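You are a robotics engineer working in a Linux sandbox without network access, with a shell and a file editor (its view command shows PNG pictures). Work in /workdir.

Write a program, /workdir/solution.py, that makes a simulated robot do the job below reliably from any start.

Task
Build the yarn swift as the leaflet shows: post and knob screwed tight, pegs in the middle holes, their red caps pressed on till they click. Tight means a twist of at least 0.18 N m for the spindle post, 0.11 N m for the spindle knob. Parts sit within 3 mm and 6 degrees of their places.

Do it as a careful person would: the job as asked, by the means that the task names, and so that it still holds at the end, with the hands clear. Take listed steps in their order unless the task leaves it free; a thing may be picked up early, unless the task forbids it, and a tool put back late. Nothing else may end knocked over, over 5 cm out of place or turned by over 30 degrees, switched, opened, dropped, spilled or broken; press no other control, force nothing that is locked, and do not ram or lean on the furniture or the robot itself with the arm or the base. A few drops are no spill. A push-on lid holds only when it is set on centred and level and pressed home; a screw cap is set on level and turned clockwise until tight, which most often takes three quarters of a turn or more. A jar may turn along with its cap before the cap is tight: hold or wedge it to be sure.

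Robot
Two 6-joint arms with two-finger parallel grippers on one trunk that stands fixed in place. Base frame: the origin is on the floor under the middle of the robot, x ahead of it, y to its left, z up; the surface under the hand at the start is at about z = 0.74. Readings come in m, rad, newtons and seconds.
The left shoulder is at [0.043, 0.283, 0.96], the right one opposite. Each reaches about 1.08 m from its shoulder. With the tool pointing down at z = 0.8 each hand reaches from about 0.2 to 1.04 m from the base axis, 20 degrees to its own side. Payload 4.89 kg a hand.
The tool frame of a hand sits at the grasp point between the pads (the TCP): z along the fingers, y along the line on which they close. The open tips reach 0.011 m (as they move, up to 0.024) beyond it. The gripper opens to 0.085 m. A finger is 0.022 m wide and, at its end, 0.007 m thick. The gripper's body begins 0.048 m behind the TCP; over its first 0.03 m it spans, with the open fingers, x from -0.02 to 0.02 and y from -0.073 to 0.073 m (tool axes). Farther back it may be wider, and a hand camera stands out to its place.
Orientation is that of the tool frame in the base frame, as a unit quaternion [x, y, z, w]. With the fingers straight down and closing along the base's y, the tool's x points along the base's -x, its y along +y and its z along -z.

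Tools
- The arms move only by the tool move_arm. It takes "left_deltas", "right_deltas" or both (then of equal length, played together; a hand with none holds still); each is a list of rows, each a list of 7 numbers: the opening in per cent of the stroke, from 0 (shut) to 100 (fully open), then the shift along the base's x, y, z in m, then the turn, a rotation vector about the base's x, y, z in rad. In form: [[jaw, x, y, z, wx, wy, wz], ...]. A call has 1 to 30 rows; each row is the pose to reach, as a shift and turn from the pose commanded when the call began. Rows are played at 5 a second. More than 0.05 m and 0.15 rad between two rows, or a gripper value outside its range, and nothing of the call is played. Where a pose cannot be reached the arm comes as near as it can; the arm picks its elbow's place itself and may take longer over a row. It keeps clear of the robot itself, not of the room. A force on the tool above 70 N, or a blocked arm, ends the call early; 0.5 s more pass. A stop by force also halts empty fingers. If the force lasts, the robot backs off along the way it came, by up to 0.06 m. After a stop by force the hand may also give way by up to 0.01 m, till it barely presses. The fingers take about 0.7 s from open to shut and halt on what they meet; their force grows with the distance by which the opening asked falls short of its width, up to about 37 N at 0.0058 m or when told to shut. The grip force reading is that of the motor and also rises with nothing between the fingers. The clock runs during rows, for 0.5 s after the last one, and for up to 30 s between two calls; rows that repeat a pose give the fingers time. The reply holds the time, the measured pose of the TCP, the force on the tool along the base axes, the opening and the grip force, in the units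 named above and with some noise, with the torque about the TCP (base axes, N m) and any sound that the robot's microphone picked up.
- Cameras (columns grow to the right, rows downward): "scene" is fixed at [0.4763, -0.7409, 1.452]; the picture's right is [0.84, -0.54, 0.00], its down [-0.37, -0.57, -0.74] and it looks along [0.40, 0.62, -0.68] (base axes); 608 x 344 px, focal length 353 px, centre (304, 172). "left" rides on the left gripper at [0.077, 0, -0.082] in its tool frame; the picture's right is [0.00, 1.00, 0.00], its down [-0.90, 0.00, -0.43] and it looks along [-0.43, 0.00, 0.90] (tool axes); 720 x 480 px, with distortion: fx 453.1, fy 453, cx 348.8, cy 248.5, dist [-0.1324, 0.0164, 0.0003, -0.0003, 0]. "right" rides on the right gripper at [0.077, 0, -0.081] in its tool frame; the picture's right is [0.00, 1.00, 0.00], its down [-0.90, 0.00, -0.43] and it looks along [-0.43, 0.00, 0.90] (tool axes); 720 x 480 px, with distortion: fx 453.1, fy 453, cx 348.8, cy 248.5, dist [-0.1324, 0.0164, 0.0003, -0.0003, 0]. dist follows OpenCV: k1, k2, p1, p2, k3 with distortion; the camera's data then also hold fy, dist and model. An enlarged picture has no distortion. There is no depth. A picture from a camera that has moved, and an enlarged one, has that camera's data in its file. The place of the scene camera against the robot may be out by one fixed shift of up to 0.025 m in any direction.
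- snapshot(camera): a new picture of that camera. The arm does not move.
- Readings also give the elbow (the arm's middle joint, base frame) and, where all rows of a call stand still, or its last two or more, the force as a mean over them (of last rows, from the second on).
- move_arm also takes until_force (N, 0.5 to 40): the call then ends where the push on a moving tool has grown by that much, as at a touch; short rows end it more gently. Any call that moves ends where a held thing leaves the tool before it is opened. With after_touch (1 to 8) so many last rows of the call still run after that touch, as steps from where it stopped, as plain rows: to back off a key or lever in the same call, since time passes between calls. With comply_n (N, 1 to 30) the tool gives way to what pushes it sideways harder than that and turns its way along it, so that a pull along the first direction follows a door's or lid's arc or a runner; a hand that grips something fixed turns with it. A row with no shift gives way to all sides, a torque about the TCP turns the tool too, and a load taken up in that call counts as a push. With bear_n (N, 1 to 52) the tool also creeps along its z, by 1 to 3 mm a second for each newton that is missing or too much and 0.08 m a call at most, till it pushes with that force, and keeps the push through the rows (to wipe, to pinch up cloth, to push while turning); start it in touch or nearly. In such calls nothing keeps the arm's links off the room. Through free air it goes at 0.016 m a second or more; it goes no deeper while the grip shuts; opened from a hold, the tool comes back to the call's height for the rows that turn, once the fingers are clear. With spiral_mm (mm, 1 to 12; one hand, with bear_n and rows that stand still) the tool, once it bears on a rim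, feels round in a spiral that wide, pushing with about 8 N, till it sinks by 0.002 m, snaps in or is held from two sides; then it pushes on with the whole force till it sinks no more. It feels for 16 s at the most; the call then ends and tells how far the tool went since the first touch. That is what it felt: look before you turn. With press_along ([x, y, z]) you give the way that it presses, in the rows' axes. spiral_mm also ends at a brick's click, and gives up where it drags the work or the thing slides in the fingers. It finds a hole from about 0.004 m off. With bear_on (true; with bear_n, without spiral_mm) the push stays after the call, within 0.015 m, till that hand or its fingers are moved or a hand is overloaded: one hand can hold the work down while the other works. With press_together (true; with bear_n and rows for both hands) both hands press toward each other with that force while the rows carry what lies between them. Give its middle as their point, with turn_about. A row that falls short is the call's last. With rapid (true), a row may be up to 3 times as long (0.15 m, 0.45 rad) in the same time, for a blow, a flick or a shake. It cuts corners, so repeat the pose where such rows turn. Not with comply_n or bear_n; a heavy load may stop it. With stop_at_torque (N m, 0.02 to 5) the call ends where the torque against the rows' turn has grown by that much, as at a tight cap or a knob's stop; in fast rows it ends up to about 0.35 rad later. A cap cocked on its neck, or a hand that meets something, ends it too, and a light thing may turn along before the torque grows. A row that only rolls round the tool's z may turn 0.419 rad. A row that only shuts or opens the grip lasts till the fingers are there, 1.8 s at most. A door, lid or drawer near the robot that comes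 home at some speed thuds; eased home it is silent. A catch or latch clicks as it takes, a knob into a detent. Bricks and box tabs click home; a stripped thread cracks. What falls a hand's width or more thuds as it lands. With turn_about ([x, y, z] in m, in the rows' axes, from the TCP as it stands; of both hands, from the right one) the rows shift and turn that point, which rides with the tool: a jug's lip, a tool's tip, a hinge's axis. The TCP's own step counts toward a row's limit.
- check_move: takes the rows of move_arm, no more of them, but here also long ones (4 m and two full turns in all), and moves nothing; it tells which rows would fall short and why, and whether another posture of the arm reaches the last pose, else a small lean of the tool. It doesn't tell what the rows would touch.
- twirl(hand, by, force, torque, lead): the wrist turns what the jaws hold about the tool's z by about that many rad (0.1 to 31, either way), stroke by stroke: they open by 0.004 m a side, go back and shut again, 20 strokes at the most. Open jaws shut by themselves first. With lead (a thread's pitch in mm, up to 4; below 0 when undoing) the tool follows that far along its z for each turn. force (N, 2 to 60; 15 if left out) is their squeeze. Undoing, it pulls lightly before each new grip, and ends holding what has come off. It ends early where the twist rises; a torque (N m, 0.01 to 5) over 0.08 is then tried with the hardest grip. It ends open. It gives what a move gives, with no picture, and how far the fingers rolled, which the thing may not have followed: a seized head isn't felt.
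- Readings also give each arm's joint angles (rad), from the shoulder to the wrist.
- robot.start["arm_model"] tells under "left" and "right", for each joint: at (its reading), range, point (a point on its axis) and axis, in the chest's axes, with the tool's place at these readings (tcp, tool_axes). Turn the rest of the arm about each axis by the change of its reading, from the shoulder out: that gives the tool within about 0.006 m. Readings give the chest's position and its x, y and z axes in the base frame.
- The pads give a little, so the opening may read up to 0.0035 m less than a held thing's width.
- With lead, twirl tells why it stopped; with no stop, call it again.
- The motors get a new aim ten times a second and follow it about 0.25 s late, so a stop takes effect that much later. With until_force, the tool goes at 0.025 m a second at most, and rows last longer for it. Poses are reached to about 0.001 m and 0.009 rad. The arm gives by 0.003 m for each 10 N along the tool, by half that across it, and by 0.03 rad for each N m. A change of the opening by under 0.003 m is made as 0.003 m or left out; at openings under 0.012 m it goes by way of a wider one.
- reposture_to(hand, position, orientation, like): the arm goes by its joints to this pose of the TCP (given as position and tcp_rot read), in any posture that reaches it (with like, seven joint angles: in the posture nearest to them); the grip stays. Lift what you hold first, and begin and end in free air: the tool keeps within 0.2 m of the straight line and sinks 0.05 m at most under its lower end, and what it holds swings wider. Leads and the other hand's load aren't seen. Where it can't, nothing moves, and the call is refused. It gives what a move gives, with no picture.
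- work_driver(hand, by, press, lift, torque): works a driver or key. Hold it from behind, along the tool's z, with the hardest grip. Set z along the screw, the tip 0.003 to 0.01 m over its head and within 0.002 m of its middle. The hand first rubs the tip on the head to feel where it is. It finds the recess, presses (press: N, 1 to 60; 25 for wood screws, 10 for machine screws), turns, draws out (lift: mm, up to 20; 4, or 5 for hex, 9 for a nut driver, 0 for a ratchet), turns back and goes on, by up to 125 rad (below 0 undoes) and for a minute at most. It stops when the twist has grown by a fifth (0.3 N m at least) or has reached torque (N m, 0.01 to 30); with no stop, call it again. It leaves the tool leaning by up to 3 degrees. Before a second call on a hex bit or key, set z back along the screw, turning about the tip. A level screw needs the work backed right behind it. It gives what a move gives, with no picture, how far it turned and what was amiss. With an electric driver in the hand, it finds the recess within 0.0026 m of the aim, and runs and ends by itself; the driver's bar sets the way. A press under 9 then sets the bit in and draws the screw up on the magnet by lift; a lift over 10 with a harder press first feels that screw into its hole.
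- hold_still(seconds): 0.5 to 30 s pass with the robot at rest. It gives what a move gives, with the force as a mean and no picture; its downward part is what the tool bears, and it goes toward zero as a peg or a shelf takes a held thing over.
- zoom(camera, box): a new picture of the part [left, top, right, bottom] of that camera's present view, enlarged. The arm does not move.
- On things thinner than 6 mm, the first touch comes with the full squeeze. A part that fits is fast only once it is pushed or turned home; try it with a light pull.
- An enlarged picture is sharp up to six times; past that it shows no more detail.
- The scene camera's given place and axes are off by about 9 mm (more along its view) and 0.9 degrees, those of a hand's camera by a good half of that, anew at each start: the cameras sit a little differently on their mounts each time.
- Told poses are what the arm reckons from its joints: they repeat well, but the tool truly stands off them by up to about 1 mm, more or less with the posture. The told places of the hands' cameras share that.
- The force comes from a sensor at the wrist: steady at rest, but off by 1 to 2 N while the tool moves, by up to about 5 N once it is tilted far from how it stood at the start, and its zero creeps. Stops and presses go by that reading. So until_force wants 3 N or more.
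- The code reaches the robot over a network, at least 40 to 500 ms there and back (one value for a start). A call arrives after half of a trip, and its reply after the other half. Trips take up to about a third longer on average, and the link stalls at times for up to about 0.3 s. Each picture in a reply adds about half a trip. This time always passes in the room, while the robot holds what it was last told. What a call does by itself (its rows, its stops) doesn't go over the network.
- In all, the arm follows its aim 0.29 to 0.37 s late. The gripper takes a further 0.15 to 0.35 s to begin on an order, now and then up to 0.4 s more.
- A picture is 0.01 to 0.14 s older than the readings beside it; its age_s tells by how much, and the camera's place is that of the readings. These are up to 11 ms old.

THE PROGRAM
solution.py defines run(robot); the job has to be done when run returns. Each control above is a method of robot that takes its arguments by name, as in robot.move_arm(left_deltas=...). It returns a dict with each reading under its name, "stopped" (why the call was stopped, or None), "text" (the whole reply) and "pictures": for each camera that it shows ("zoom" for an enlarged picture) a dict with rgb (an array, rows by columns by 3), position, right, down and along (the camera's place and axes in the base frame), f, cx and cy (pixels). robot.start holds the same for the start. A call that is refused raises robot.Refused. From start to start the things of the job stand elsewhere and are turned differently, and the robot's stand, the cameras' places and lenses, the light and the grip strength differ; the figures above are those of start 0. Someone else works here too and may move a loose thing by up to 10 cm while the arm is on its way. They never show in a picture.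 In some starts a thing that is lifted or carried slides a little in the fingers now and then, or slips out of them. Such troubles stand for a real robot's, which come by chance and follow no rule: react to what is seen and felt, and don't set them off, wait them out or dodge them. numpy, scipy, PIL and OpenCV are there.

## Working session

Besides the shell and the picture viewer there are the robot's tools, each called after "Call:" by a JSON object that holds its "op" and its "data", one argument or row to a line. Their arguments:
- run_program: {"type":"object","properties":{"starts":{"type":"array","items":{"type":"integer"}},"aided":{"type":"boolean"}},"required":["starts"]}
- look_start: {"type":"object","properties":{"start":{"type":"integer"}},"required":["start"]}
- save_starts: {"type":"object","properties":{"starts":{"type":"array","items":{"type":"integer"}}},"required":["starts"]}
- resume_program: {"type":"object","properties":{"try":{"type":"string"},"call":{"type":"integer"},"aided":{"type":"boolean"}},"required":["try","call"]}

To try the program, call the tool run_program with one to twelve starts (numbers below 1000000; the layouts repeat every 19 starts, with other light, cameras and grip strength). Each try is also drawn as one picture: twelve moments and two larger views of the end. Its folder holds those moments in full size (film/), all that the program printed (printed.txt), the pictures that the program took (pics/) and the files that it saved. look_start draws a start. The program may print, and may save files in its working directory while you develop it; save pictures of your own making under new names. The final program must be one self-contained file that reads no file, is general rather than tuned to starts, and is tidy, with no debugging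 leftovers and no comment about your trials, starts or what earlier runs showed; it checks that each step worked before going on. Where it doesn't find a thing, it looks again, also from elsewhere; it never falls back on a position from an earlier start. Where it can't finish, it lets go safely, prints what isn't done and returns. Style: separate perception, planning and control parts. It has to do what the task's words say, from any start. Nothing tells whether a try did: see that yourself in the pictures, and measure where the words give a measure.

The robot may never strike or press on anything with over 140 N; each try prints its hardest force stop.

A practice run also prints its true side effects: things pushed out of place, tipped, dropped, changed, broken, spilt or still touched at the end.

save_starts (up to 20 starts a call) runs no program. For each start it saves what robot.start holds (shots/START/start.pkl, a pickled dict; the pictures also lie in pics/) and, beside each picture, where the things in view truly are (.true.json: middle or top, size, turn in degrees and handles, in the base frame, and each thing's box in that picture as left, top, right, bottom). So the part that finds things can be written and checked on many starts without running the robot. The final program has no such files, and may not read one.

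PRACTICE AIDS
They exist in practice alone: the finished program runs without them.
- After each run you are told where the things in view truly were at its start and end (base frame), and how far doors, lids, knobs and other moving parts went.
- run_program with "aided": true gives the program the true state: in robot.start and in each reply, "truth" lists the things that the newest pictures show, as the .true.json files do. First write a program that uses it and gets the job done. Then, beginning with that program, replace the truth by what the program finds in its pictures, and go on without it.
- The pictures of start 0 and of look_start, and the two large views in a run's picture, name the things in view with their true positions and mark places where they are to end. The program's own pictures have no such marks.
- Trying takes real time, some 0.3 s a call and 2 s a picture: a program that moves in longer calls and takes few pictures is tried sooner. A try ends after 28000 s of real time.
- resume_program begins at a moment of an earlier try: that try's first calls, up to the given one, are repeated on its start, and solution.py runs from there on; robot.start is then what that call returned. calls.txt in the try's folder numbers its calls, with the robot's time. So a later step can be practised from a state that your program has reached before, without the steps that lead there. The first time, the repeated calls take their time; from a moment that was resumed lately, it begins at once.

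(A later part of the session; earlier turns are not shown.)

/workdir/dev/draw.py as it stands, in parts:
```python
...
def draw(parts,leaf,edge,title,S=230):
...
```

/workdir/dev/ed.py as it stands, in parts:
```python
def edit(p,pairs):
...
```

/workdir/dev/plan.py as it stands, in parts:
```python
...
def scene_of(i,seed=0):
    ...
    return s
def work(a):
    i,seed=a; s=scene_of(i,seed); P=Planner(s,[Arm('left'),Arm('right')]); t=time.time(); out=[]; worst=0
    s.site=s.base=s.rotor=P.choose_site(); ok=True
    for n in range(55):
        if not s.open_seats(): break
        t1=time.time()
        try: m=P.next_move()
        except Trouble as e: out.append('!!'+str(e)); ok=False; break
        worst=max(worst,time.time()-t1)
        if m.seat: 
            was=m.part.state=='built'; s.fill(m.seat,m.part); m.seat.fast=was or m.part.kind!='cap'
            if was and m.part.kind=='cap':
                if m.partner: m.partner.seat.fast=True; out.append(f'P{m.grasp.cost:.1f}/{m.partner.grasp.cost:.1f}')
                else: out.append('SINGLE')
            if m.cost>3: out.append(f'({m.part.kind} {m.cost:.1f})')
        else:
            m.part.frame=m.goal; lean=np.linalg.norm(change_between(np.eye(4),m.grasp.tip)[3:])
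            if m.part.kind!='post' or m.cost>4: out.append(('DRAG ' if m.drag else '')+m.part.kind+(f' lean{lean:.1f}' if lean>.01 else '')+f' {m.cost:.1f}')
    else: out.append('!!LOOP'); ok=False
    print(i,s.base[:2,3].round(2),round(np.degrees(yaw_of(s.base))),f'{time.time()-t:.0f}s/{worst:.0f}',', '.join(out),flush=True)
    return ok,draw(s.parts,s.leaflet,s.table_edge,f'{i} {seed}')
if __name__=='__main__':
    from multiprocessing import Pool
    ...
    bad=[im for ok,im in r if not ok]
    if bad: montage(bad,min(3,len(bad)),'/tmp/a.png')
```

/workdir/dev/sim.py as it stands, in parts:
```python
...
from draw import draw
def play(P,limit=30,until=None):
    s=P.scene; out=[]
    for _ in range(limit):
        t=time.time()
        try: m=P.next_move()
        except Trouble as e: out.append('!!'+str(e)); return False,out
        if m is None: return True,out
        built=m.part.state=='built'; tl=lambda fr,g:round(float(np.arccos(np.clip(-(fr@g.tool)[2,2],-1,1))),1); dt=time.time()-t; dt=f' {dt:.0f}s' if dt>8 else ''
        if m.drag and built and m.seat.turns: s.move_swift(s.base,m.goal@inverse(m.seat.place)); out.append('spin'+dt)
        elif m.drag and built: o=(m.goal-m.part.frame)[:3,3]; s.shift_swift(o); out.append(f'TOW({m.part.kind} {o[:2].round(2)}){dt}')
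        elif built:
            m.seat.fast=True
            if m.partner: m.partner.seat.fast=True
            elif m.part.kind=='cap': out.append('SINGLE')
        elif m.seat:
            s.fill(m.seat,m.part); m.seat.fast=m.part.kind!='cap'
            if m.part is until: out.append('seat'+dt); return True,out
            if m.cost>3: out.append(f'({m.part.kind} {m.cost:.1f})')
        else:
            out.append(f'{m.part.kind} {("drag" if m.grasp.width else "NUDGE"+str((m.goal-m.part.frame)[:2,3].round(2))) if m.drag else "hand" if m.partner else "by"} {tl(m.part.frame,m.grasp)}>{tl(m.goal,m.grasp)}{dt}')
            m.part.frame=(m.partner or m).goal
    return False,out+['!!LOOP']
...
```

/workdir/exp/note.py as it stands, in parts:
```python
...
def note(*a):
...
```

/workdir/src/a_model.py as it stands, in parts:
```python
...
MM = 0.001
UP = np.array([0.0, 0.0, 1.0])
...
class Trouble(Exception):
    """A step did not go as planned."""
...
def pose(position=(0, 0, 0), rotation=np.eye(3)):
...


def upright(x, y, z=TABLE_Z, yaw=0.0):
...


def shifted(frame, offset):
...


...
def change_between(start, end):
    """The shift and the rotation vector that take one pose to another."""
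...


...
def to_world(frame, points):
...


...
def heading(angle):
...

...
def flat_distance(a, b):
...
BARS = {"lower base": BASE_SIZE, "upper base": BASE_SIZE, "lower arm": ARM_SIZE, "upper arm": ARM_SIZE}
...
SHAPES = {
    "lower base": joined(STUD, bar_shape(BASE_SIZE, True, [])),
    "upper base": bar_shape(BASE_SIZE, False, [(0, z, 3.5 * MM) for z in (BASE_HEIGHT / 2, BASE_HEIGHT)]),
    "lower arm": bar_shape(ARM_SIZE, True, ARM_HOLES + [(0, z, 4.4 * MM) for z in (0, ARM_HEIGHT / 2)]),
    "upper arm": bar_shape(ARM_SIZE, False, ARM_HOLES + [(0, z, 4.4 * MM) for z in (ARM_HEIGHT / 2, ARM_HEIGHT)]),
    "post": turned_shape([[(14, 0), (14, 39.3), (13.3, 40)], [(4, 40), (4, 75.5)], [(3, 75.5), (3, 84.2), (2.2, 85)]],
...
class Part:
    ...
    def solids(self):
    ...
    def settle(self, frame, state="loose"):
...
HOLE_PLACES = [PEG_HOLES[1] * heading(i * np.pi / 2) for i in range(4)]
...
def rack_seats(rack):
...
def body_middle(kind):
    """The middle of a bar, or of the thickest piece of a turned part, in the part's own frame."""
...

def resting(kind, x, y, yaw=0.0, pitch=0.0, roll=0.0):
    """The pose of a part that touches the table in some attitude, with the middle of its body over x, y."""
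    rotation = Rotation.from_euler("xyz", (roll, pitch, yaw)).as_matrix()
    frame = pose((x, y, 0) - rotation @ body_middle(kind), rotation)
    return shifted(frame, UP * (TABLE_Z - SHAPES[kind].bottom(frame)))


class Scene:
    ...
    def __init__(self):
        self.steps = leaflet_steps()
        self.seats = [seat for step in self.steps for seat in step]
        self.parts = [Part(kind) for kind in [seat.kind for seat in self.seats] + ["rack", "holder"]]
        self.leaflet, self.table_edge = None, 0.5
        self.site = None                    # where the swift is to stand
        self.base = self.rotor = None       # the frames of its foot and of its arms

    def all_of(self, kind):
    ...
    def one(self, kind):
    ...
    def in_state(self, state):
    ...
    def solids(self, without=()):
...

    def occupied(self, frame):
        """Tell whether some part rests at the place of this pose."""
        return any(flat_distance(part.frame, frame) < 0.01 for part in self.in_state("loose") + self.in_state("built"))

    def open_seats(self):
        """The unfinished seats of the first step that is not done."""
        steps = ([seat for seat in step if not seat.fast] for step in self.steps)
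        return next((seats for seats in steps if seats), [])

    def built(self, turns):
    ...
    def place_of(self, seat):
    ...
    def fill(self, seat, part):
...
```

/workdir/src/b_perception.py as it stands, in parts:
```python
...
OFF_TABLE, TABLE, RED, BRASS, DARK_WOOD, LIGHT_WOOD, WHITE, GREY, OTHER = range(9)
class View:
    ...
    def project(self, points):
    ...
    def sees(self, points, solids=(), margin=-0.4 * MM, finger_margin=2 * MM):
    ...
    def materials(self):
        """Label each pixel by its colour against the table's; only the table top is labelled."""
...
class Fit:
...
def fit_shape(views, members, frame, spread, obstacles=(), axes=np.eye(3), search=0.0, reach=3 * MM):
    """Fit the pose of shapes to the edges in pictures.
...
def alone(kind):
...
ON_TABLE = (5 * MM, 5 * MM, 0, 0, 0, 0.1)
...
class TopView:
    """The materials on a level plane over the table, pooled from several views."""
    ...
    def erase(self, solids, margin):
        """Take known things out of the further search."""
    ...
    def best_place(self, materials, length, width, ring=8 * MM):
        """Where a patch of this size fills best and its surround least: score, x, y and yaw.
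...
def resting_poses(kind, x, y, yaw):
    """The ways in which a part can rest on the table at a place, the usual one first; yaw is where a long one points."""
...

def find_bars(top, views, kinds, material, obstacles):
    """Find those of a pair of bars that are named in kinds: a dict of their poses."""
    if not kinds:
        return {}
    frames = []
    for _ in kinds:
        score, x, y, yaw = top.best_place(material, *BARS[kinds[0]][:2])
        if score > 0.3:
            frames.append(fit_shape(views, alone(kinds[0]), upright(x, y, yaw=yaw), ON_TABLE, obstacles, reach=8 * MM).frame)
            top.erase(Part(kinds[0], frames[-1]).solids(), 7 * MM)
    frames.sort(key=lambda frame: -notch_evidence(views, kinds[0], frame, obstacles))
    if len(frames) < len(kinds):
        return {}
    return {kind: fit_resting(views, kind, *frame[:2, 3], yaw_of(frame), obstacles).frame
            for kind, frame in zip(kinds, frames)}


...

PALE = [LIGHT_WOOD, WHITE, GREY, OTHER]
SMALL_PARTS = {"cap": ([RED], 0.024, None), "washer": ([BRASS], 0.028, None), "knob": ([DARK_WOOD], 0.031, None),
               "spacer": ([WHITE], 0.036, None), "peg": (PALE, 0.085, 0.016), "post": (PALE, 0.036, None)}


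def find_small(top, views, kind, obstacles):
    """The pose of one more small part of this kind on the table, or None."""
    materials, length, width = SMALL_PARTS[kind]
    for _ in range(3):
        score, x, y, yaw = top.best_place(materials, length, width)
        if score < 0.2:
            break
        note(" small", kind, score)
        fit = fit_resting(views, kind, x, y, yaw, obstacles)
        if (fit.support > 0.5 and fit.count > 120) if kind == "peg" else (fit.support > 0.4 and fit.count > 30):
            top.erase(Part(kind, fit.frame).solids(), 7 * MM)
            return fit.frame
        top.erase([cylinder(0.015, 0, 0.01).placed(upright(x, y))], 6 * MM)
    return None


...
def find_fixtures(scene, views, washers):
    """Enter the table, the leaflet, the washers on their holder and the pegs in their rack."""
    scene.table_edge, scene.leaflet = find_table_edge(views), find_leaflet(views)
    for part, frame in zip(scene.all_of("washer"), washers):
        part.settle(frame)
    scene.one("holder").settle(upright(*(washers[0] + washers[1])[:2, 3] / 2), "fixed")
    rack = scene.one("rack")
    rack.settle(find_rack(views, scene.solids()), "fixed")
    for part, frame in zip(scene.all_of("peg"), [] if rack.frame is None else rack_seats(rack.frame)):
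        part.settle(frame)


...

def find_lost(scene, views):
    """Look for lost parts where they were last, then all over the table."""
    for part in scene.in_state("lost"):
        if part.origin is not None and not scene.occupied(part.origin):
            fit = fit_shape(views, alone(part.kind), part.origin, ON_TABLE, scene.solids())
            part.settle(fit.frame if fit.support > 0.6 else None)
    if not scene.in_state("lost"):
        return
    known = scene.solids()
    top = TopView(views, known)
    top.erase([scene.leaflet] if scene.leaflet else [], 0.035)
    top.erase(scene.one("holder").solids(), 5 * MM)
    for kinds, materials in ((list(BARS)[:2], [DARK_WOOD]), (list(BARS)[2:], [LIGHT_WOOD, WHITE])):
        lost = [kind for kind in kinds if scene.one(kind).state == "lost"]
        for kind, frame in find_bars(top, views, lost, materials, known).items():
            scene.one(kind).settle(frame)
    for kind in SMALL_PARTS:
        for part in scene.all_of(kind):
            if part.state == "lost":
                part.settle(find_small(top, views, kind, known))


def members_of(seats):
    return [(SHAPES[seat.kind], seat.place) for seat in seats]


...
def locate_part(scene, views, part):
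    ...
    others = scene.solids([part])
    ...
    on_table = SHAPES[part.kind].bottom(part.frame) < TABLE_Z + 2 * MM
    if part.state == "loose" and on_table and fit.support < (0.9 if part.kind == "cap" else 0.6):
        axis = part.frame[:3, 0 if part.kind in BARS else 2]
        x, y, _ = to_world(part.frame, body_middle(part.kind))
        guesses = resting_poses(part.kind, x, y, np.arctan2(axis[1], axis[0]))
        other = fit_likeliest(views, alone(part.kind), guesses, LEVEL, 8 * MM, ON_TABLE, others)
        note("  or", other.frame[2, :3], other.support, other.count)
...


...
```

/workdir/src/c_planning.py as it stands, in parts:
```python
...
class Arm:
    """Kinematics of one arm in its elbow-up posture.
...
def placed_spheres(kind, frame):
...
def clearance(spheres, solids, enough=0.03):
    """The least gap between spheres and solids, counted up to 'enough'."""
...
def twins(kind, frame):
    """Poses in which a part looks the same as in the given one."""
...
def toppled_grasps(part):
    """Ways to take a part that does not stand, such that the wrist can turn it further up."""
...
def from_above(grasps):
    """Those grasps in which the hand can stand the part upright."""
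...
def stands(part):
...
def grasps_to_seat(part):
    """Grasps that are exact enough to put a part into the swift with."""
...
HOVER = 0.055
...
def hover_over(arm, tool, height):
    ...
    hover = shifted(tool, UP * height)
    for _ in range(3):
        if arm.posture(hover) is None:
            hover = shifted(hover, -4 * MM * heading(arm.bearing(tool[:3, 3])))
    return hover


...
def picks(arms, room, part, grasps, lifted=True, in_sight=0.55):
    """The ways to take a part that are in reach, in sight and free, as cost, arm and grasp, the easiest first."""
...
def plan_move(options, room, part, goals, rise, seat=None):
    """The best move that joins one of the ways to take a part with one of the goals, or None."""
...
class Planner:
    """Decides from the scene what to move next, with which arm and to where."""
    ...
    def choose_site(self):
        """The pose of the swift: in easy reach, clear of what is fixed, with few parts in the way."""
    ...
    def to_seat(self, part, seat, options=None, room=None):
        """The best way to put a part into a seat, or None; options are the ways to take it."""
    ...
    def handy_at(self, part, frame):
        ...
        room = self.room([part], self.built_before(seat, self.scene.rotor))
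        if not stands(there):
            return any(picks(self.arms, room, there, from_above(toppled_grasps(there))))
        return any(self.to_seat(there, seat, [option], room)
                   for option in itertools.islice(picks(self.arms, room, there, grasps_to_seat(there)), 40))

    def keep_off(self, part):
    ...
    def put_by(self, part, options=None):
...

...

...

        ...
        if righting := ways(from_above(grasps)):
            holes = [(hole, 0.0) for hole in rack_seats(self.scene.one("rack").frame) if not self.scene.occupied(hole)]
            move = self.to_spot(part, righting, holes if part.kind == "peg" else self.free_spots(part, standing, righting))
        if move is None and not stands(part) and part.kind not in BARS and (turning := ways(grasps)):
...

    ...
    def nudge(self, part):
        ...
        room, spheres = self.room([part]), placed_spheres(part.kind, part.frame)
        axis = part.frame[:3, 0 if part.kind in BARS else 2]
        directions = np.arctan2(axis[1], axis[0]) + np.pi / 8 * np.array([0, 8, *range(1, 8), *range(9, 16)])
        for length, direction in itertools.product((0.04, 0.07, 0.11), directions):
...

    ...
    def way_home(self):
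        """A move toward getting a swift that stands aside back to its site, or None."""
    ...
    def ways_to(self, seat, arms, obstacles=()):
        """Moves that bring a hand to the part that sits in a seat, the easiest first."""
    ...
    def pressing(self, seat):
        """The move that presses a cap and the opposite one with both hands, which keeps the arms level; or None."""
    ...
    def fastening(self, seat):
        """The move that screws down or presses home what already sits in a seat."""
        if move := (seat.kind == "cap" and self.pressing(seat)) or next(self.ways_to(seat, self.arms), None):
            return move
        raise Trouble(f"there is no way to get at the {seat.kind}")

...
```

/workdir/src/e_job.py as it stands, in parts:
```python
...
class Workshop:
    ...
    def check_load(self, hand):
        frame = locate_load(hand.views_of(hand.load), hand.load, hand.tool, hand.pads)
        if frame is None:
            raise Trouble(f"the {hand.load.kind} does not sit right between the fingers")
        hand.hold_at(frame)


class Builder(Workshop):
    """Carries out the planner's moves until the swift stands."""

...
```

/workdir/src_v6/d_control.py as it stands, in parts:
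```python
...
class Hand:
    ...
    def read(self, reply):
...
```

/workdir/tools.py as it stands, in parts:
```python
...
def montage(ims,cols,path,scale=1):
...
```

```bash
cd /workdir && cat > dev/topple.py <<'E'
# planning-only: a part lies toppled somewhere when its turn comes.  topple.py N KIND:PITCH:ROLL ...   (N may be a list a,b,c)
exec(open('/workdir/dev/plan.py').read().split("def work")[0])
exec('def play'+open('/workdir/dev/sim.py').read().split('def play')[1].split('def job')[0])
def setup(kind,pitch,roll,n):
    rng=np.random.default_rng(n+len(kind)*1000); i=int(rng.integers(19)); s=scene_of(i); P=Planner(s,[Arm('left'),Arm('right')])
    s.site=s.base=s.rotor=P.choose_site(); target=[x for x in s.seats if x.kind==kind][-1]
    for seat in s.seats[:s.seats.index(target)]:
        s.fill(seat,next(p for p in s.all_of(seat.kind) if p.state=='loose')); seat.fast=True
    for p in s.in_state('loose'):
        if any(clearance(placed_spheres(p.kind,p.frame),q.solids())<.02 for q in s.in_state('built')): p.state='lost'
    part=next(p for p in s.all_of(kind) if p.state!='built'); o=part.frame[:2,3].copy(); part.state='loose'
    for _ in range(6000):
        xy=o+(s.base[:2,3]-o)*rng.uniform()+rng.normal(size=2)*.045; f=resting(kind,*xy,rng.uniform(0,6.3),pitch,roll); sp=placed_spheres(kind,f)
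        g=clearance(sp,s.solids([part]))
        if g>.0005 and (n%3 or g<.003) and sp[:,0].min()>s.table_edge: break
    part.frame=f; return P,part,i
def work(a):
    P,part,i=setup(*a); s=P.scene; f=part.frame; t=time.time(); ok,out=play(P,9,part)
    print(*a,'L',i,f[:2,3].round(2),f'{time.time()-t:.0f}s',' | '.join(out),flush=True)
    return ok,draw(s.parts,s.leaflet,s.table_edge,f'{a[0]} {a[3]}')
if __name__=='__main__' and 'topple' in sys.argv[0]:
    from multiprocessing import Pool
    N=[int(x) for x in sys.argv[1].split(',') if x] if ',' in sys.argv[1] else range(int(sys.argv[1]))
    jobs=[(k,float(p),float(r),n) for spec in sys.argv[2:] for k,p,r in [spec.split(':')] for n in N]
    with Pool(2) as Q: r=Q.map(work,jobs,1)
    bad=[im for ok,im in r if not ok]; print(len(bad),'bad of',len(r))
    if bad: montage(bad[:12],min(3,len(bad)),'/tmp/a.png')
E
(time python3 dev/topple.py 15 peg:1.5708:0 cap:1.5708:0 knob:1.5708:0 post:1.5708:0 washer:0:0) > /tmp/top.txt 2>&1 &
sleep 560; cat /tmp/top.txt
```

```text
peg 1.5708 0.0 1 L 6 [ 0.92 -0.3 ] 6s peg by 0.0>0.0 | peg by 0.0>0.0 | peg by 0.0>0.0 | seat
peg 1.5708 0.0 0 L 14 [ 0.82 -0.24] 10s cap by 0.0>0.0 | peg by 0.8>0.8 | seat
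peg 1.5708 0.0 2 L 8 [ 0.88 -0.08] 7s peg by 0.0>0.0 | peg by 0.0>0.0 | seat
peg 1.5708 0.0 3 L 18 [ 0.9  -0.21] 6s spin | peg by 0.3>0.3 | spin | seat
peg 1.5708 0.0 5 L 10 [ 1.03 -0.23] 0s seat
peg 1.5708 0.0 4 L 6 [ 0.78 -0.19] 7s cap by 0.0>0.0 | spin | peg by 0.6>1.0 | spin | seat
peg 1.5708 0.0 7 L 18 [ 0.94 -0.22] 2s peg by 0.0>0.0 | seat
peg 1.5708 0.0 8 L 15 [ 0.86 -0.33] 0s seat
peg 1.5708 0.0 9 L 5 [ 0.79 -0.24] 3s peg by 0.0>0.0 | seat
peg 1.5708 0.0 10 L 18 [ 1.01 -0.17] 2s spin | peg by 0.6>1.0 | spin | seat
peg 1.5708 0.0 11 L 17 [ 0.88 -0.19] 3s peg by 0.0>0.0 | seat
peg 1.5708 0.0 12 L 11 [ 0.86 -0.35] 3s peg by 0.0>0.0 | seat
peg 1.5708 0.0 6 L 2 [ 0.85 -0.07] 17s cap by 0.1>0.1 | TOW(knob [-0.04 -0.02]) | peg by 0.3>0.3 | TOW(knob [0.04 0.02]) | seat
peg 1.5708 0.0 14 L 5 [ 0.89 -0.44] 0s seat
peg 1.5708 0.0 13 L 16 [ 0.88 -0.34] 3s peg by 0.0>0.0 | seat
cap 1.5708 0.0 0 L 14 [ 0.71 -0.18] 4s TOW(knob [-0.03  0.03]) | cap by 1.0>0.6 | seat
cap 1.5708 0.0 2 L 8 [ 0.84 -0.06] 5s cap by 0.0>0.0 | cap by 0.7>0.9 | seat
cap 1.5708 0.0 1 L 6 [ 0.64 -0.14] 10s TOW(knob [0.02 0.04]) | cap by 0.3>0.3 | TOW(knob [-0.02 -0.04]) | cap by 0.8>0.8 | seat
cap 1.5708 0.0 3 L 18 [ 0.72 -0.14] 6s TOW(knob [-0.03  0.03]) | cap by 1.0>0.6 | seat
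cap 1.5708 0.0 5 L 10 [ 0.68 -0.28] 3s cap by 0.6>1.0 | seat
cap 1.5708 0.0 4 L 6 [ 0.66 -0.14] 13s TOW(knob [0.03 0.03]) | cap by 0.3>0.3 | TOW(knob [-0.03 -0.03]) | cap by 0.0>0.0 | cap by 0.6>1.0 | seat
cap 1.5708 0.0 6 L 2 [ 0.72 -0.2 ] 9s TOW(knob [-0.05  0.  ]) | cap by 0.0>0.0 | TOW(knob [0.05 0.  ]) | cap by 0.8>0.8 | seat
cap 1.5708 0.0 8 L 15 [0.66 0.08] 4s cap by 0.0>0.0 | cap by 0.8>0.8 | seat
cap 1.5708 0.0 7 L 18 [ 0.65 -0.1 ] 11s TOW(knob [0.03 0.03]) | cap by 0.8>0.8 | TOW(knob [-0.03 -0.03]) | cap by 0.6>1.0 | seat
cap 1.5708 0.0 9 L 5 [ 0.66 -0.01] 12s TOW(knob [-0.03 -0.03]) | cap by 0.3>0.3 | TOW(knob [0.03 0.03]) | cap by 0.6>1.0 | seat
cap 1.5708 0.0 10 L 18 [ 0.83 -0.07] 9s TOW(knob [-0.04 -0.02]) | cap by 0.0>0.0 | TOW(knob [0.04 0.02]) | cap by 0.8>0.8 | seat
cap 1.5708 0.0 11 L 17 [ 0.7  -0.09] 11s TOW(knob [0.03 0.03]) | cap by 0.3>0.3 | TOW(knob [-0.03 -0.03]) | cap by 0.8>0.8 | seat
cap 1.5708 0.0 13 L 16 [ 0.7  -0.34] 2s cap by 0.7>0.9 | seat
cap 1.5708 0.0 12 L 11 [ 0.67 -0.13] 15s TOW(knob [0.07 0.  ]) 10s | cap by 0.0>0.0 | TOW(knob [-0.07  0.  ]) | cap by 0.6>1.0 | seat
cap 1.5708 0.0 14 L 5 [ 0.7  -0.01] 9s spin | cap by 0.0>0.0 | spin | cap by 0.8>0.8 | seat
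knob 1.5708 0.0 0 L 16 [0.84 0.01] 11s spin | knob by 0.0>0.0 | cap by 0.0>0.0 | knob by 0.8>0.8 | seat
knob 1.5708 0.0 1 L 18 [0.83 0.03] 6s spin | knob by 0.0>0.0 | knob by 0.6>1.0 | seat
knob 1.5708 0.0 2 L 2 [0.89 0.08] 3s spin | knob by 0.6>1.0 | seat
knob 1.5708 0.0 3 L 2 [0.88 0.24] 1s knob by 0.7>0.9 | seat
knob 1.5708 0.0 4 L 14 [0.92 0.06] 1s knob by 0.6>1.0 | seat
knob 1.5708 0.0 5 L 17 [0.73 0.27] 1s knob by 0.6>1.0 | seat
knob 1.5708 0.0 7 L 13 [0.72 0.04] 1s knob by 0.8>0.8 | seat
knob 1.5708 0.0 8 L 11 [0.7  0.02] 5s knob by 0.3>0.3 | knob by 0.6>1.0 | seat
knob 1.5708 0.0 9 L 14 [0.89 0.26] 3s knob by 0.0>0.0 | knob by 0.7>0.9 | seat
knob 1.5708 0.0 6 L 3 [0.8  0.01] 10s TOW(post [-0.04  0.02]) | knob by 0.0>0.0 | TOW(post [ 0.04 -0.02]) | knob by 0.6>1.0 | seat
knob 1.5708 0.0 10 L 8 [ 0.94 -0.07] 3s knob by 0.3>0.3 | knob by 0.6>1.0 | seat
knob 1.5708 0.0 11 L 9 [0.66 0.11] 4s knob by 0.0>0.0 | knob by 0.6>1.0 | seat
knob 1.5708 0.0 13 L 8 [0.89 0.01] 3s knob by 0.3>0.3 | knob by 0.6>1.0 | seat
knob 1.5708 0.0 14 L 0 [ 0.95 -0.01] 4s knob by 0.5>0.6 | knob by 0.6>1.0 | seat
post 1.5708 0.0 0 L 16 [ 0.71 -0.05] 3s TOW(upper base [-0.02 -0.04]) | post by 1.0>0.6 | seat
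post 1.5708 0.0 1 L 18 [0.72 0.12] 1s post by 0.6>1.0 | seat
post 1.5708 0.0 2 L 2 [0.75 0.13] 1s post by 0.7>0.9 | seat
post 1.5708 0.0 3 L 2 [0.76 0.05] 7s cap by 0.0>0.0 | TOW(upper base [-0.02 -0.04]) | post by 0.6>1.0 | seat
post 1.5708 0.0 4 L 14 [0.78 0.03] 1s post by 0.6>1.0 | seat
post 1.5708 0.0 5 L 17 [0.75 0.15] 1s post by 0.6>1.0 | seat
post 1.5708 0.0 6 L 3 [0.78 0.28] 1s post by 0.7>0.9 | seat
post 1.5708 0.0 7 L 13 [0.68 0.03] 1s post by 0.6>1.0 | seat
post 1.5708 0.0 8 L 11 [0.73 0.08] 1s post by 0.6>1.0 | seat
post 1.5708 0.0 9 L 14 [0.76 0.12] 1s post by 0.6>1.0 | seat
post 1.5708 0.0 10 L 8 [0.78 0.06] 1s post by 0.6>1.0 | seat
post 1.5708 0.0 11 L 9 [0.77 0.18] 1s post by 0.7>0.9 | seat
post 1.5708 0.0 12 L 17 [0.67 0.06] 14s cap by 0.0>0.0 12s | TOW(upper base [-0.04 -0.02]) | post by 0.6>1.0 | seat
post 1.5708 0.0 13 L 8 [0.73 0.13] 1s post by 0.6>1.0 | seat
post 1.5708 0.0 14 L 0 [0.69 0.06] 1s post by 0.6>1.0 | seat
washer 0.0 0.0 0 L 14 [0.75 0.26] 1s seat
washer 0.0 0.0 1 L 18 [0.79 0.21] 2s seat
washer 0.0 0.0 2 L 11 [0.83 0.14] 1s seat
washer 0.0 0.0 3 L 6 [0.78 0.22] 1s seat
washer 0.0 0.0 4 L 17 [0.93 0.27] 1s seat
washer 0.0 0.0 5 L 3 [0.77 0.2 ] 2s seat
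washer 0.0 0.0 6 L 18 [0.8  0.27] 1s seat
washer 0.0 0.0 7 L 4 [0.91 0.02] 1s seat
washer 0.0 0.0 8 L 3 [0.71 0.27] 2s seat
knob 1.5708 0.0 12 L 17 [ 0.8 -0.1] 70s cap by 0.6>0.6 | TOW(post [-0.03  0.06]) | knob by 0.0>0.0 | cap by 0.0>0.0 52s | TOW(post [ 0.03 -0.06]) | knob by 0.0>0.0 | knob by 0.6>1.0 | seat
washer 0.0 0.0 10 L 17 [0.86 0.09] 11s spin | washer by 0.1>0.1 | cap by 0.0>0.0 | seat
washer 0.0 0.0 11 L 9 [0.77 0.16] 1s seat
washer 0.0 0.0 12 L 9 [0.76 0.38] 1s seat
washer 0.0 0.0 9 L 5 [ 0.72 -0.05] 34s cap by 0.0>0.0 11s | TOW(post [-0.02 -0.04]) 15s | washer by 0.4>0.4 | seat
washer 0.0 0.0 14 L 11 [0.82 0.17] 1s seat
washer 0.0 0.0 13 L 9 [ 0.83 -0.01] 12s spin | washer by 0.1>0.1 | cap by 0.0>0.0 | seat
0 bad of 75

real	3m40.915s
user	7m17.658s
sys	0m0.149s
```

```bash
cd /workdir
python3 - <<'E'
exec(open('dev/ed.py').read())
edit('src/c_planning.py',[
("""        if not stands(there):
            return any(picks(self.arms, room, there, from_above(toppled_grasps(there))))
        return any(self.to_seat(there, seat, [option], room)
                   for option in itertools.islice(picks(self.arms, room, there, grasps_to_seat(there)), 40))
""","""        if stands(there) or part.kind == "peg":
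            options = itertools.islice(picks(self.arms, room, there, grasps_to_seat(there)), 40)
            return any(self.to_seat(there, seat, [option], room) for option in options)
        options = itertools.islice(picks(self.arms, room, there, from_above(toppled_grasps(there))), 10)
        goals = [(twin, 0.0) for twin in twins(part.kind, upright(*frame[:2, 3]))]
        return any(plan_move([option], room, there, goals, HOVER) for option in options)
""")])
s=open('dev/topple.py').read()
s=s.replace("xy=o+(s.base[:2,3]-o)*rng.uniform()+rng.normal(size=2)*.045;","xy=o+(s.base[:2,3]-o)*rng.uniform()*(n<100)+rng.normal(size=2)*(.045 if n<200 else .12);").replace("(n%3 or g<.003)","(n%3 and n//100!=1 or g<.003)").replace("and sp[:,0].min()>s.table_edge: break","and sp[:,0].min()>s.table_edge and sp[:,0].max()<1.1: break")
open('dev/topple.py','w').write(s)
E
(time python3 dev/topple.py 1,2,$(seq -s, 100 111),$(seq -s, 200 215) peg:1.5708:0 cap:1.5708:0 ) > /tmp/top.txt 2>&1 &
sleep 420; cat /tmp/top.txt
```

```text
peg 1.5708 0.0 1 L 6 [ 0.92 -0.3 ] 2s peg by 0.0>0.0 | seat
peg 1.5708 0.0 2 L 8 [ 0.88 -0.08] 4s peg by 0.0>0.0 | seat
peg 1.5708 0.0 100 L 12 [ 0.93 -0.21] 2s peg by 0.3>0.3 | seat
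peg 1.5708 0.0 101 L 6 [ 0.87 -0.36] 7s cap by 0.0>0.0 | peg NUDGE[0.05 0.  ] 0.0>0.0 | peg by 0.3>0.3 | seat
peg 1.5708 0.0 103 L 9 [ 0.81 -0.14] 0s seat
peg 1.5708 0.0 104 L 8 [ 0.98 -0.41] 0s seat
peg 1.5708 0.0 105 L 7 [ 0.92 -0.24] 2s peg by 0.3>0.3 | seat
peg 1.5708 0.0 106 L 17 [ 0.93 -0.32] 4s peg NUDGE[0.05 0.01] 0.3>0.3 | peg by 0.6>0.6 | seat
peg 1.5708 0.0 107 L 14 [ 0.9 -0.3] 3s peg by 0.3>0.3 | seat
peg 1.5708 0.0 108 L 5 [ 0.81 -0.25] 2s peg by 0.0>0.0 | seat
peg 1.5708 0.0 109 L 8 [ 0.96 -0.31] 2s peg by 0.0>0.0 | seat
peg 1.5708 0.0 110 L 2 [ 0.97 -0.31] 3s peg by 0.3>0.3 | seat
peg 1.5708 0.0 111 L 13 [ 0.93 -0.39] 2s peg by 0.0>0.0 | seat
peg 1.5708 0.0 200 L 13 [ 0.84 -0.23] 5s spin | peg by 0.0>0.0 | cap by 0.7>0.7 | spin | seat
peg 1.5708 0.0 201 L 18 [ 0.7  -0.19] 14s cap by 0.0>0.0 | TOW(knob [-0.03  0.03]) | peg by 0.0>0.0 | seat
peg 1.5708 0.0 202 L 16 [ 1.02 -0.41] 2s peg by 0.6>0.6 | seat
peg 1.5708 0.0 203 L 16 [ 0.72 -0.26] 0s seat
peg 1.5708 0.0 204 L 9 [ 0.74 -0.2 ] 2s peg by 0.8>0.8 | seat
peg 1.5708 0.0 205 L 8 [ 1.07 -0.14] 3s peg by 0.3>0.3 | seat
peg 1.5708 0.0 206 L 13 [ 1.02 -0.17] 9s cap by 0.6>0.6 | peg NUDGE[-0.04  0.04] 0.6>0.6 | peg by 0.3>0.3 | seat
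peg 1.5708 0.0 207 L 7 [ 1.04 -0.23] 13s cap by 0.6>0.6 | !!there is no way to take the peg
peg 1.5708 0.0 208 L 6 [ 0.78 -0.46] 0s seat
peg 1.5708 0.0 102 L 17 [ 0.99 -0.27] 76s cap by 0.0>0.0 31s | cap by 0.3>0.3 37s | peg NUDGE[ 0.05 -0.02] 0.3>0.3 | peg by 0.7>0.7 | seat
peg 1.5708 0.0 210 L 1 [ 0.65 -0.34] 0s seat
peg 1.5708 0.0 211 L 6 [ 0.8  -0.46] 3s peg by 0.0>0.0 | seat
peg 1.5708 0.0 212 L 14 [ 1.04 -0.36] 0s seat
peg 1.5708 0.0 213 L 18 [ 0.92 -0.21] 2s peg by 0.8>0.8 | seat
peg 1.5708 0.0 214 L 2 [ 0.93 -0.44] 0s seat
peg 1.5708 0.0 215 L 12 [ 0.99 -0.4 ] 0s seat
peg 1.5708 0.0 209 L 10 [ 0.9 -0.3] 12s cap by 0.0>0.0 | cap by 0.3>0.3 | peg NUDGE[-0.05  0.01] 0.0>0.0 | peg by 0.0>0.0 | seat
cap 1.5708 0.0 2 L 8 [ 0.84 -0.06] 5s cap by 0.0>0.0 | cap by 0.7>0.9 | seat
cap 1.5708 0.0 1 L 6 [ 0.64 -0.14] 10s TOW(knob [0.02 0.04]) | cap by 0.3>0.3 | TOW(knob [-0.02 -0.04]) | cap by 0.8>0.8 | seat
cap 1.5708 0.0 101 L 6 [ 0.73 -0.19] 6s TOW(knob [-0.03  0.03]) | cap by 1.0>0.6 | seat
cap 1.5708 0.0 100 L 12 [0.78 0.12] 8s TOW(knob [-0.03 -0.03]) | spin | cap by 0.7>0.9 | spin | seat
cap 1.5708 0.0 103 L 9 [ 0.67 -0.04] 8s TOW(knob [0.02 0.04]) | cap by 1.0>0.6 | seat
cap 1.5708 0.0 102 L 17 [ 0.7  -0.02] 13s TOW(knob [ 0.04 -0.02]) 9s | cap by 1.0>0.6 | seat
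cap 1.5708 0.0 104 L 8 [ 0.71 -0.19] 7s TOW(knob [-0.03  0.03]) | cap by 0.0>0.0 | TOW(knob [ 0.03 -0.03]) | cap by 0.8>0.8 | seat
cap 1.5708 0.0 105 L 7 [ 0.63 -0.07] 14s TOW(knob [0.03 0.03]) 9s | cap by 0.0>0.0 | TOW(knob [-0.03 -0.03]) | cap by 0.6>1.0 | seat
cap 1.5708 0.0 106 L 17 [ 0.71 -0.05] 15s TOW(knob [ 0.04 -0.02]) | cap by 0.8>0.8 | TOW(knob [-0.04  0.02]) | cap by 0.0>0.0 | cap by 0.6>1.0 | seat
cap 1.5708 0.0 107 L 14 [ 0.71 -0.23] 9s spin | cap by 0.8>0.8 | spin | cap by 0.6>1.0 | seat
cap 1.5708 0.0 108 L 5 [ 0.63 -0.01] 16s TOW(knob [-0.04 -0.02]) | spin | cap by 0.0>0.0 | spin | TOW(knob [0.04 0.02]) | cap by 0.8>0.8 | seat
cap 1.5708 0.0 109 L 8 [ 0.73 -0.31] 20s cap NUDGE[-0.05 -0.03] 0.0>0.0 17s | cap by 0.7>0.9 | seat
cap 1.5708 0.0 110 L 2 [ 0.78 -0.14] 13s TOW(knob [-0.02  0.04]) | cap by 0.0>0.0 | TOW(knob [ 0.02 -0.04]) | cap by 0.0>0.0 | cap by 0.8>0.8 | seat
cap 1.5708 0.0 200 L 13 [ 0.89 -0.05] 5s cap by 0.0>0.0 | cap by 0.6>1.0 | seat
cap 1.5708 0.0 111 L 13 [ 0.68 -0.1 ] 13s TOW(knob [0.07 0.  ]) | cap by 0.0>0.0 | TOW(knob [-0.07  0.  ]) | cap by 0.8>0.8 | seat
cap 1.5708 0.0 202 L 16 [ 0.78 -0.43] 6s cap NUDGE[-0.08 -0.01] 0.0>0.0 | cap by 0.6>1.0 | seat
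cap 1.5708 0.0 201 L 18 [ 0.64 -0.06] 13s TOW(knob [0.03 0.03]) | cap by 0.0>0.0 | TOW(knob [-0.03 -0.03]) | cap by 0.8>0.8 | seat
cap 1.5708 0.0 203 L 16 [ 0.72 -0.26] 10s spin | cap by 0.0>0.0 | spin | cap by 0.0>0.0 | cap by 0.6>1.0 | seat
cap 1.5708 0.0 205 L 8 [ 0.88 -0.07] 5s cap by 0.0>0.0 | cap by 0.7>0.9 | seat
cap 1.5708 0.0 204 L 9 [0.61 0.03] 12s TOW(knob [-0.02 -0.04]) | spin | cap by 0.7>0.9 | spin | seat
cap 1.5708 0.0 206 L 13 [0.77 0.04] 3s cap by 0.8>0.8 | seat
cap 1.5708 0.0 208 L 6 [0.73 0.07] 3s cap by 0.7>0.9 | seat
cap 1.5708 0.0 207 L 7 [ 0.63 -0.17] 12s TOW(knob [ 0.   -0.04]) | cap by 0.8>0.8 | TOW(knob [0.   0.04]) | cap by 0.6>1.0 | seat
cap 1.5708 0.0 209 L 10 [ 0.68 -0.24] 14s TOW(knob [-0.03  0.03]) | cap by 0.3>0.3 | TOW(knob [ 0.03 -0.03]) | cap by 0.0>0.0 | cap by 0.7>0.9 | seat
cap 1.5708 0.0 210 L 1 [ 0.84 -0.37] 9s cap NUDGE[ 0.12 -0.01] 0.0>0.0 | cap by 0.6>1.0 | seat
cap 1.5708 0.0 211 L 6 [ 0.75 -0.21] 7s spin | cap by 0.7>0.9 | spin | seat
cap 1.5708 0.0 212 L 14 [ 0.65 -0.25] 9s spin | cap by 0.8>0.8 | spin | cap by 0.7>0.9 | seat
cap 1.5708 0.0 213 L 18 [ 0.65 -0.19] 9s TOW(knob [-0.03  0.03]) | spin | cap by 0.7>0.9 | spin | seat
cap 1.5708 0.0 214 L 2 [ 0.71 -0.34] 6s cap by 0.3>0.3 | cap by 0.7>0.9 | seat
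cap 1.5708 0.0 215 L 12 [0.83 0.01] 11s TOW(knob [-0.04 -0.02]) | cap by 0.0>0.0 | TOW(knob [0.04 0.02]) | cap by 0.6>1.0 | seat
1 bad of 60

real	4m4.540s
user	7m55.415s
sys	0m0.145s
```

```bash
cd /workdir && python3 - <<'E'
exec(open('dev/ed.py').read())
edit('src/c_planning.py',[
("""        if move := (seat.kind == "cap" and self.pressing(seat)) or next(self.ways_to(seat, self.arms), None):
            return move
""","""        move = (self.pressing(seat) or self.way_home()) if seat.kind == "cap" else None
        if move := move or next(self.ways_to(seat, self.arms), None) or self.way_home():
            return move
""")])
edit('src/b_perception.py',[
(("PALE = [LIGHT_WOOD","def find_small"),'''PALE = [LIGHT_WOOD, WHITE, GREY, OTHER]
MATERIALS = {"lower base": [DARK_WOOD], "upper base": [DARK_WOOD], "lower arm": PALE[:2], "upper arm": PALE[:2],
             "cap": [RED], "washer": [BRASS], "knob": [DARK_WOOD], "spacer": [WHITE], "peg": PALE, "post": PALE}
# The length and width of the patch by which a small part shows from above; no width stands for a disc.
PATCHES = {"cap": (0.024, None), "washer": (0.028, None), "knob": (0.031, None), "spacer": (0.036, None),
           "peg": (0.085, 0.016), "post": (0.036, None)}


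'''),
("""    materials, length, width = SMALL_PARTS[kind]
    for _ in range(3):
        score, x, y, yaw = top.best_place(materials, length, width)
""","""    for _ in range(3):
        score, x, y, yaw = top.best_place(MATERIALS[kind], *PATCHES[kind])
"""),
("def find_bars(top, views, kinds, material, obstacles):","def find_bars(top, views, kinds, obstacles):"),
("top.best_place(material, *BARS[kinds[0]][:2])","top.best_place(MATERIALS[kinds[0]], *BARS[kinds[0]][:2])"),
(("def find_lost(scene, views):","def members_of"),'''def surely_shows(scene, views, kind, frame):
    """Tell whether both the edges and the colour in the pictures put a part at a pose."""
    solids = scene.solids()
    fit = fit_shape(views, alone(kind), frame, ON_TABLE, solids)
    body = max(SHAPES[kind].solids, key=lambda solid: solid.half.prod())
    points = to_world(frame @ body.frame, [body.half * (0.7 * heading(angle) + UP) for angle in range(6)])
    labels = [view.materials()[y, x] for view in views
              for x, y in np.rint(view.project(points[view.sees(points, solids)])).astype(int)]
    note("  there?", kind, fit.support, fit.count, np.isin(labels, MATERIALS[kind]).sum(), len(labels))
    return fit.support > 0.55 and np.isin(labels, MATERIALS[kind]).sum() > 0.5 * len(labels)


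def find_on_table(scene, views):
    known = scene.solids()
    top = TopView(views, known)
    top.erase([scene.leaflet] if scene.leaflet else [], 0.035)
    top.erase(scene.one("holder").solids(), 5 * MM)
    for kinds in (list(BARS)[:2], list(BARS)[2:]):
        lost = [kind for kind in kinds if scene.one(kind).state == "lost"]
        for kind, frame in find_bars(top, views, lost, known).items():
            scene.one(kind).settle(frame)
    for kind in PATCHES:
        for part in scene.all_of(kind):
            if part.state == "lost":
                part.settle(find_small(top, views, kind, known))


def find_lost(scene, views):
    """Look for lost parts in their rack or on their holder, all over the table, and in their seats."""
    for part in scene.in_state("lost"):
        for frame in scene.stores(part.kind):
            if part.state == "lost" and surely_shows(scene, views, part.kind, frame):
                part.settle(frame)
    if scene.in_state("lost"):
        find_on_table(scene, views)
    for part in scene.in_state("lost") if scene.built(False) else ():
        for seat in scene.seats:
            if (part.state == "lost" and seat.kind == part.kind and scene.is_ready_for(seat)
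                    and surely_shows(scene, views, part.kind, scene.place_of(seat))):
                scene.fill(seat, part)


'''),
("""    for part, frame in zip(scene.all_of("washer"), washers):
        part.settle(frame)
""","""    scene.holder_seats = washers
    for part, frame in zip(scene.all_of("washer"), washers):
        part.settle(frame)
"""),
("""    if part.state == "loose" and on_table and fit.support < (0.9 if part.kind == "cap" else 0.6):
        axis = part.frame[:3, 0 if part.kind in BARS else 2]
        x, y, _ = to_world(part.frame, body_middle(part.kind))
        guesses = resting_poses(part.kind, x, y, np.arctan2(axis[1], axis[0]))
""","""    if part.state == "loose" and on_table and fit.support < (0.9 if part.kind == "cap" else 0.75 if part.kind in BARS else 0.6):
        axis = long_axis(part.kind, part.frame)
        x, y, _ = to_world(part.frame, body_middle(part.kind))
        guesses = resting_poses(part.kind, x, y, np.arctan2(axis[1], axis[0]))
        guesses += [shifted(fit.frame, axis * step) for step in np.arange(-7, 8) * 0.015 if part.kind in BARS]
"""),
])
edit('src/a_model.py',[
("""def resting(kind,""",'''def long_axis(kind, frame):
    return frame[:3, 0 if kind in BARS else 2]


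def resting(kind,'''),
("""        self.leaflet, self.table_edge = None, 0.5
""","""        self.leaflet, self.table_edge, self.holder_seats = None, 0.5, []
"""),
(("    def occupied(self, frame):","    def open_seats"),'''    def stores(self, kind):
        """The free places for a kind of part in the peg rack or on the washer holder."""
        rack = self.one("rack").frame
        frames = self.holder_seats if kind == "washer" else rack_seats(rack) if kind == "peg" and rack is not None else []
        return [frame for frame in frames
                if all(flat_distance(part.frame, frame) > 0.01 for part in self.in_state("loose"))]

    def is_ready_for(self, seat):
        """Tell whether a seat is empty and has what it rests on."""
        index = self.seats.index(seat)
        below = self.seats[index - len(HOLE_PLACES)] if seat.kind == "cap" else self.seats[min(index - 1, 6)]
        return seat.part is None and below.part is not None

'''),
])
edit('src/c_planning.py',[
("""            holes = [(hole, 0.0) for hole in rack_seats(self.scene.one("rack").frame) if not self.scene.occupied(hole)]
""","""            holes = [(hole, 0.0) for hole in self.scene.stores("peg")]
"""),
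("        axis = part.frame[:3, 0 if part.kind in BARS else 2]\n","        axis = long_axis(part.kind, part.frame)\n")])
edit('src/e_job.py',[
("""        if frame is None:
            raise Trouble(f"the {part.kind} is not where it was")
        turned, part.frame = np.linalg.norm(change_between(part.frame, frame)[3:]), frame
        if turned > 0.3:
""","""        if frame is None:
            if part.state == "loose":
                part.settle(None)
            raise Trouble(f"the {part.kind} is not where it was")
        change, part.frame = change_between(part.frame, frame), frame
        if np.linalg.norm(change[:3]) > 0.012 or np.linalg.norm(change[3:]) > 0.3:
"""),
])
E
grep -n "occupied\|SMALL_PARTS\|\.origin" src/*.py; grep -n "holder_seats\|plain" exp/note.py | cut -c1-200
```

```text
src/c_planning.py:674:        options, goals = [(0.0, arm, grasp)], [(twin, 0.0) for twin in twins(part.kind, part.origin)]
src/d_control.py:199:        part.origin, part.state = part.frame, "held"
src/e_job.py:235:        part.origin = move.partner.goal
src/e_job.py:372:                self.set_down(hand, hand.load.origin if move is None else move.goal, sure=False)
21:      plain={k:v for k,v in vars(c).items() if isinstance(v,(np.ndarray,float,int,bool,str,type(None)))},
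29:    w=Builder(robot); c=w.scene; Spy.calls=st['calls']; vars(c).update(st['plain']); c.site=c.base if c.site is None else c.site
```

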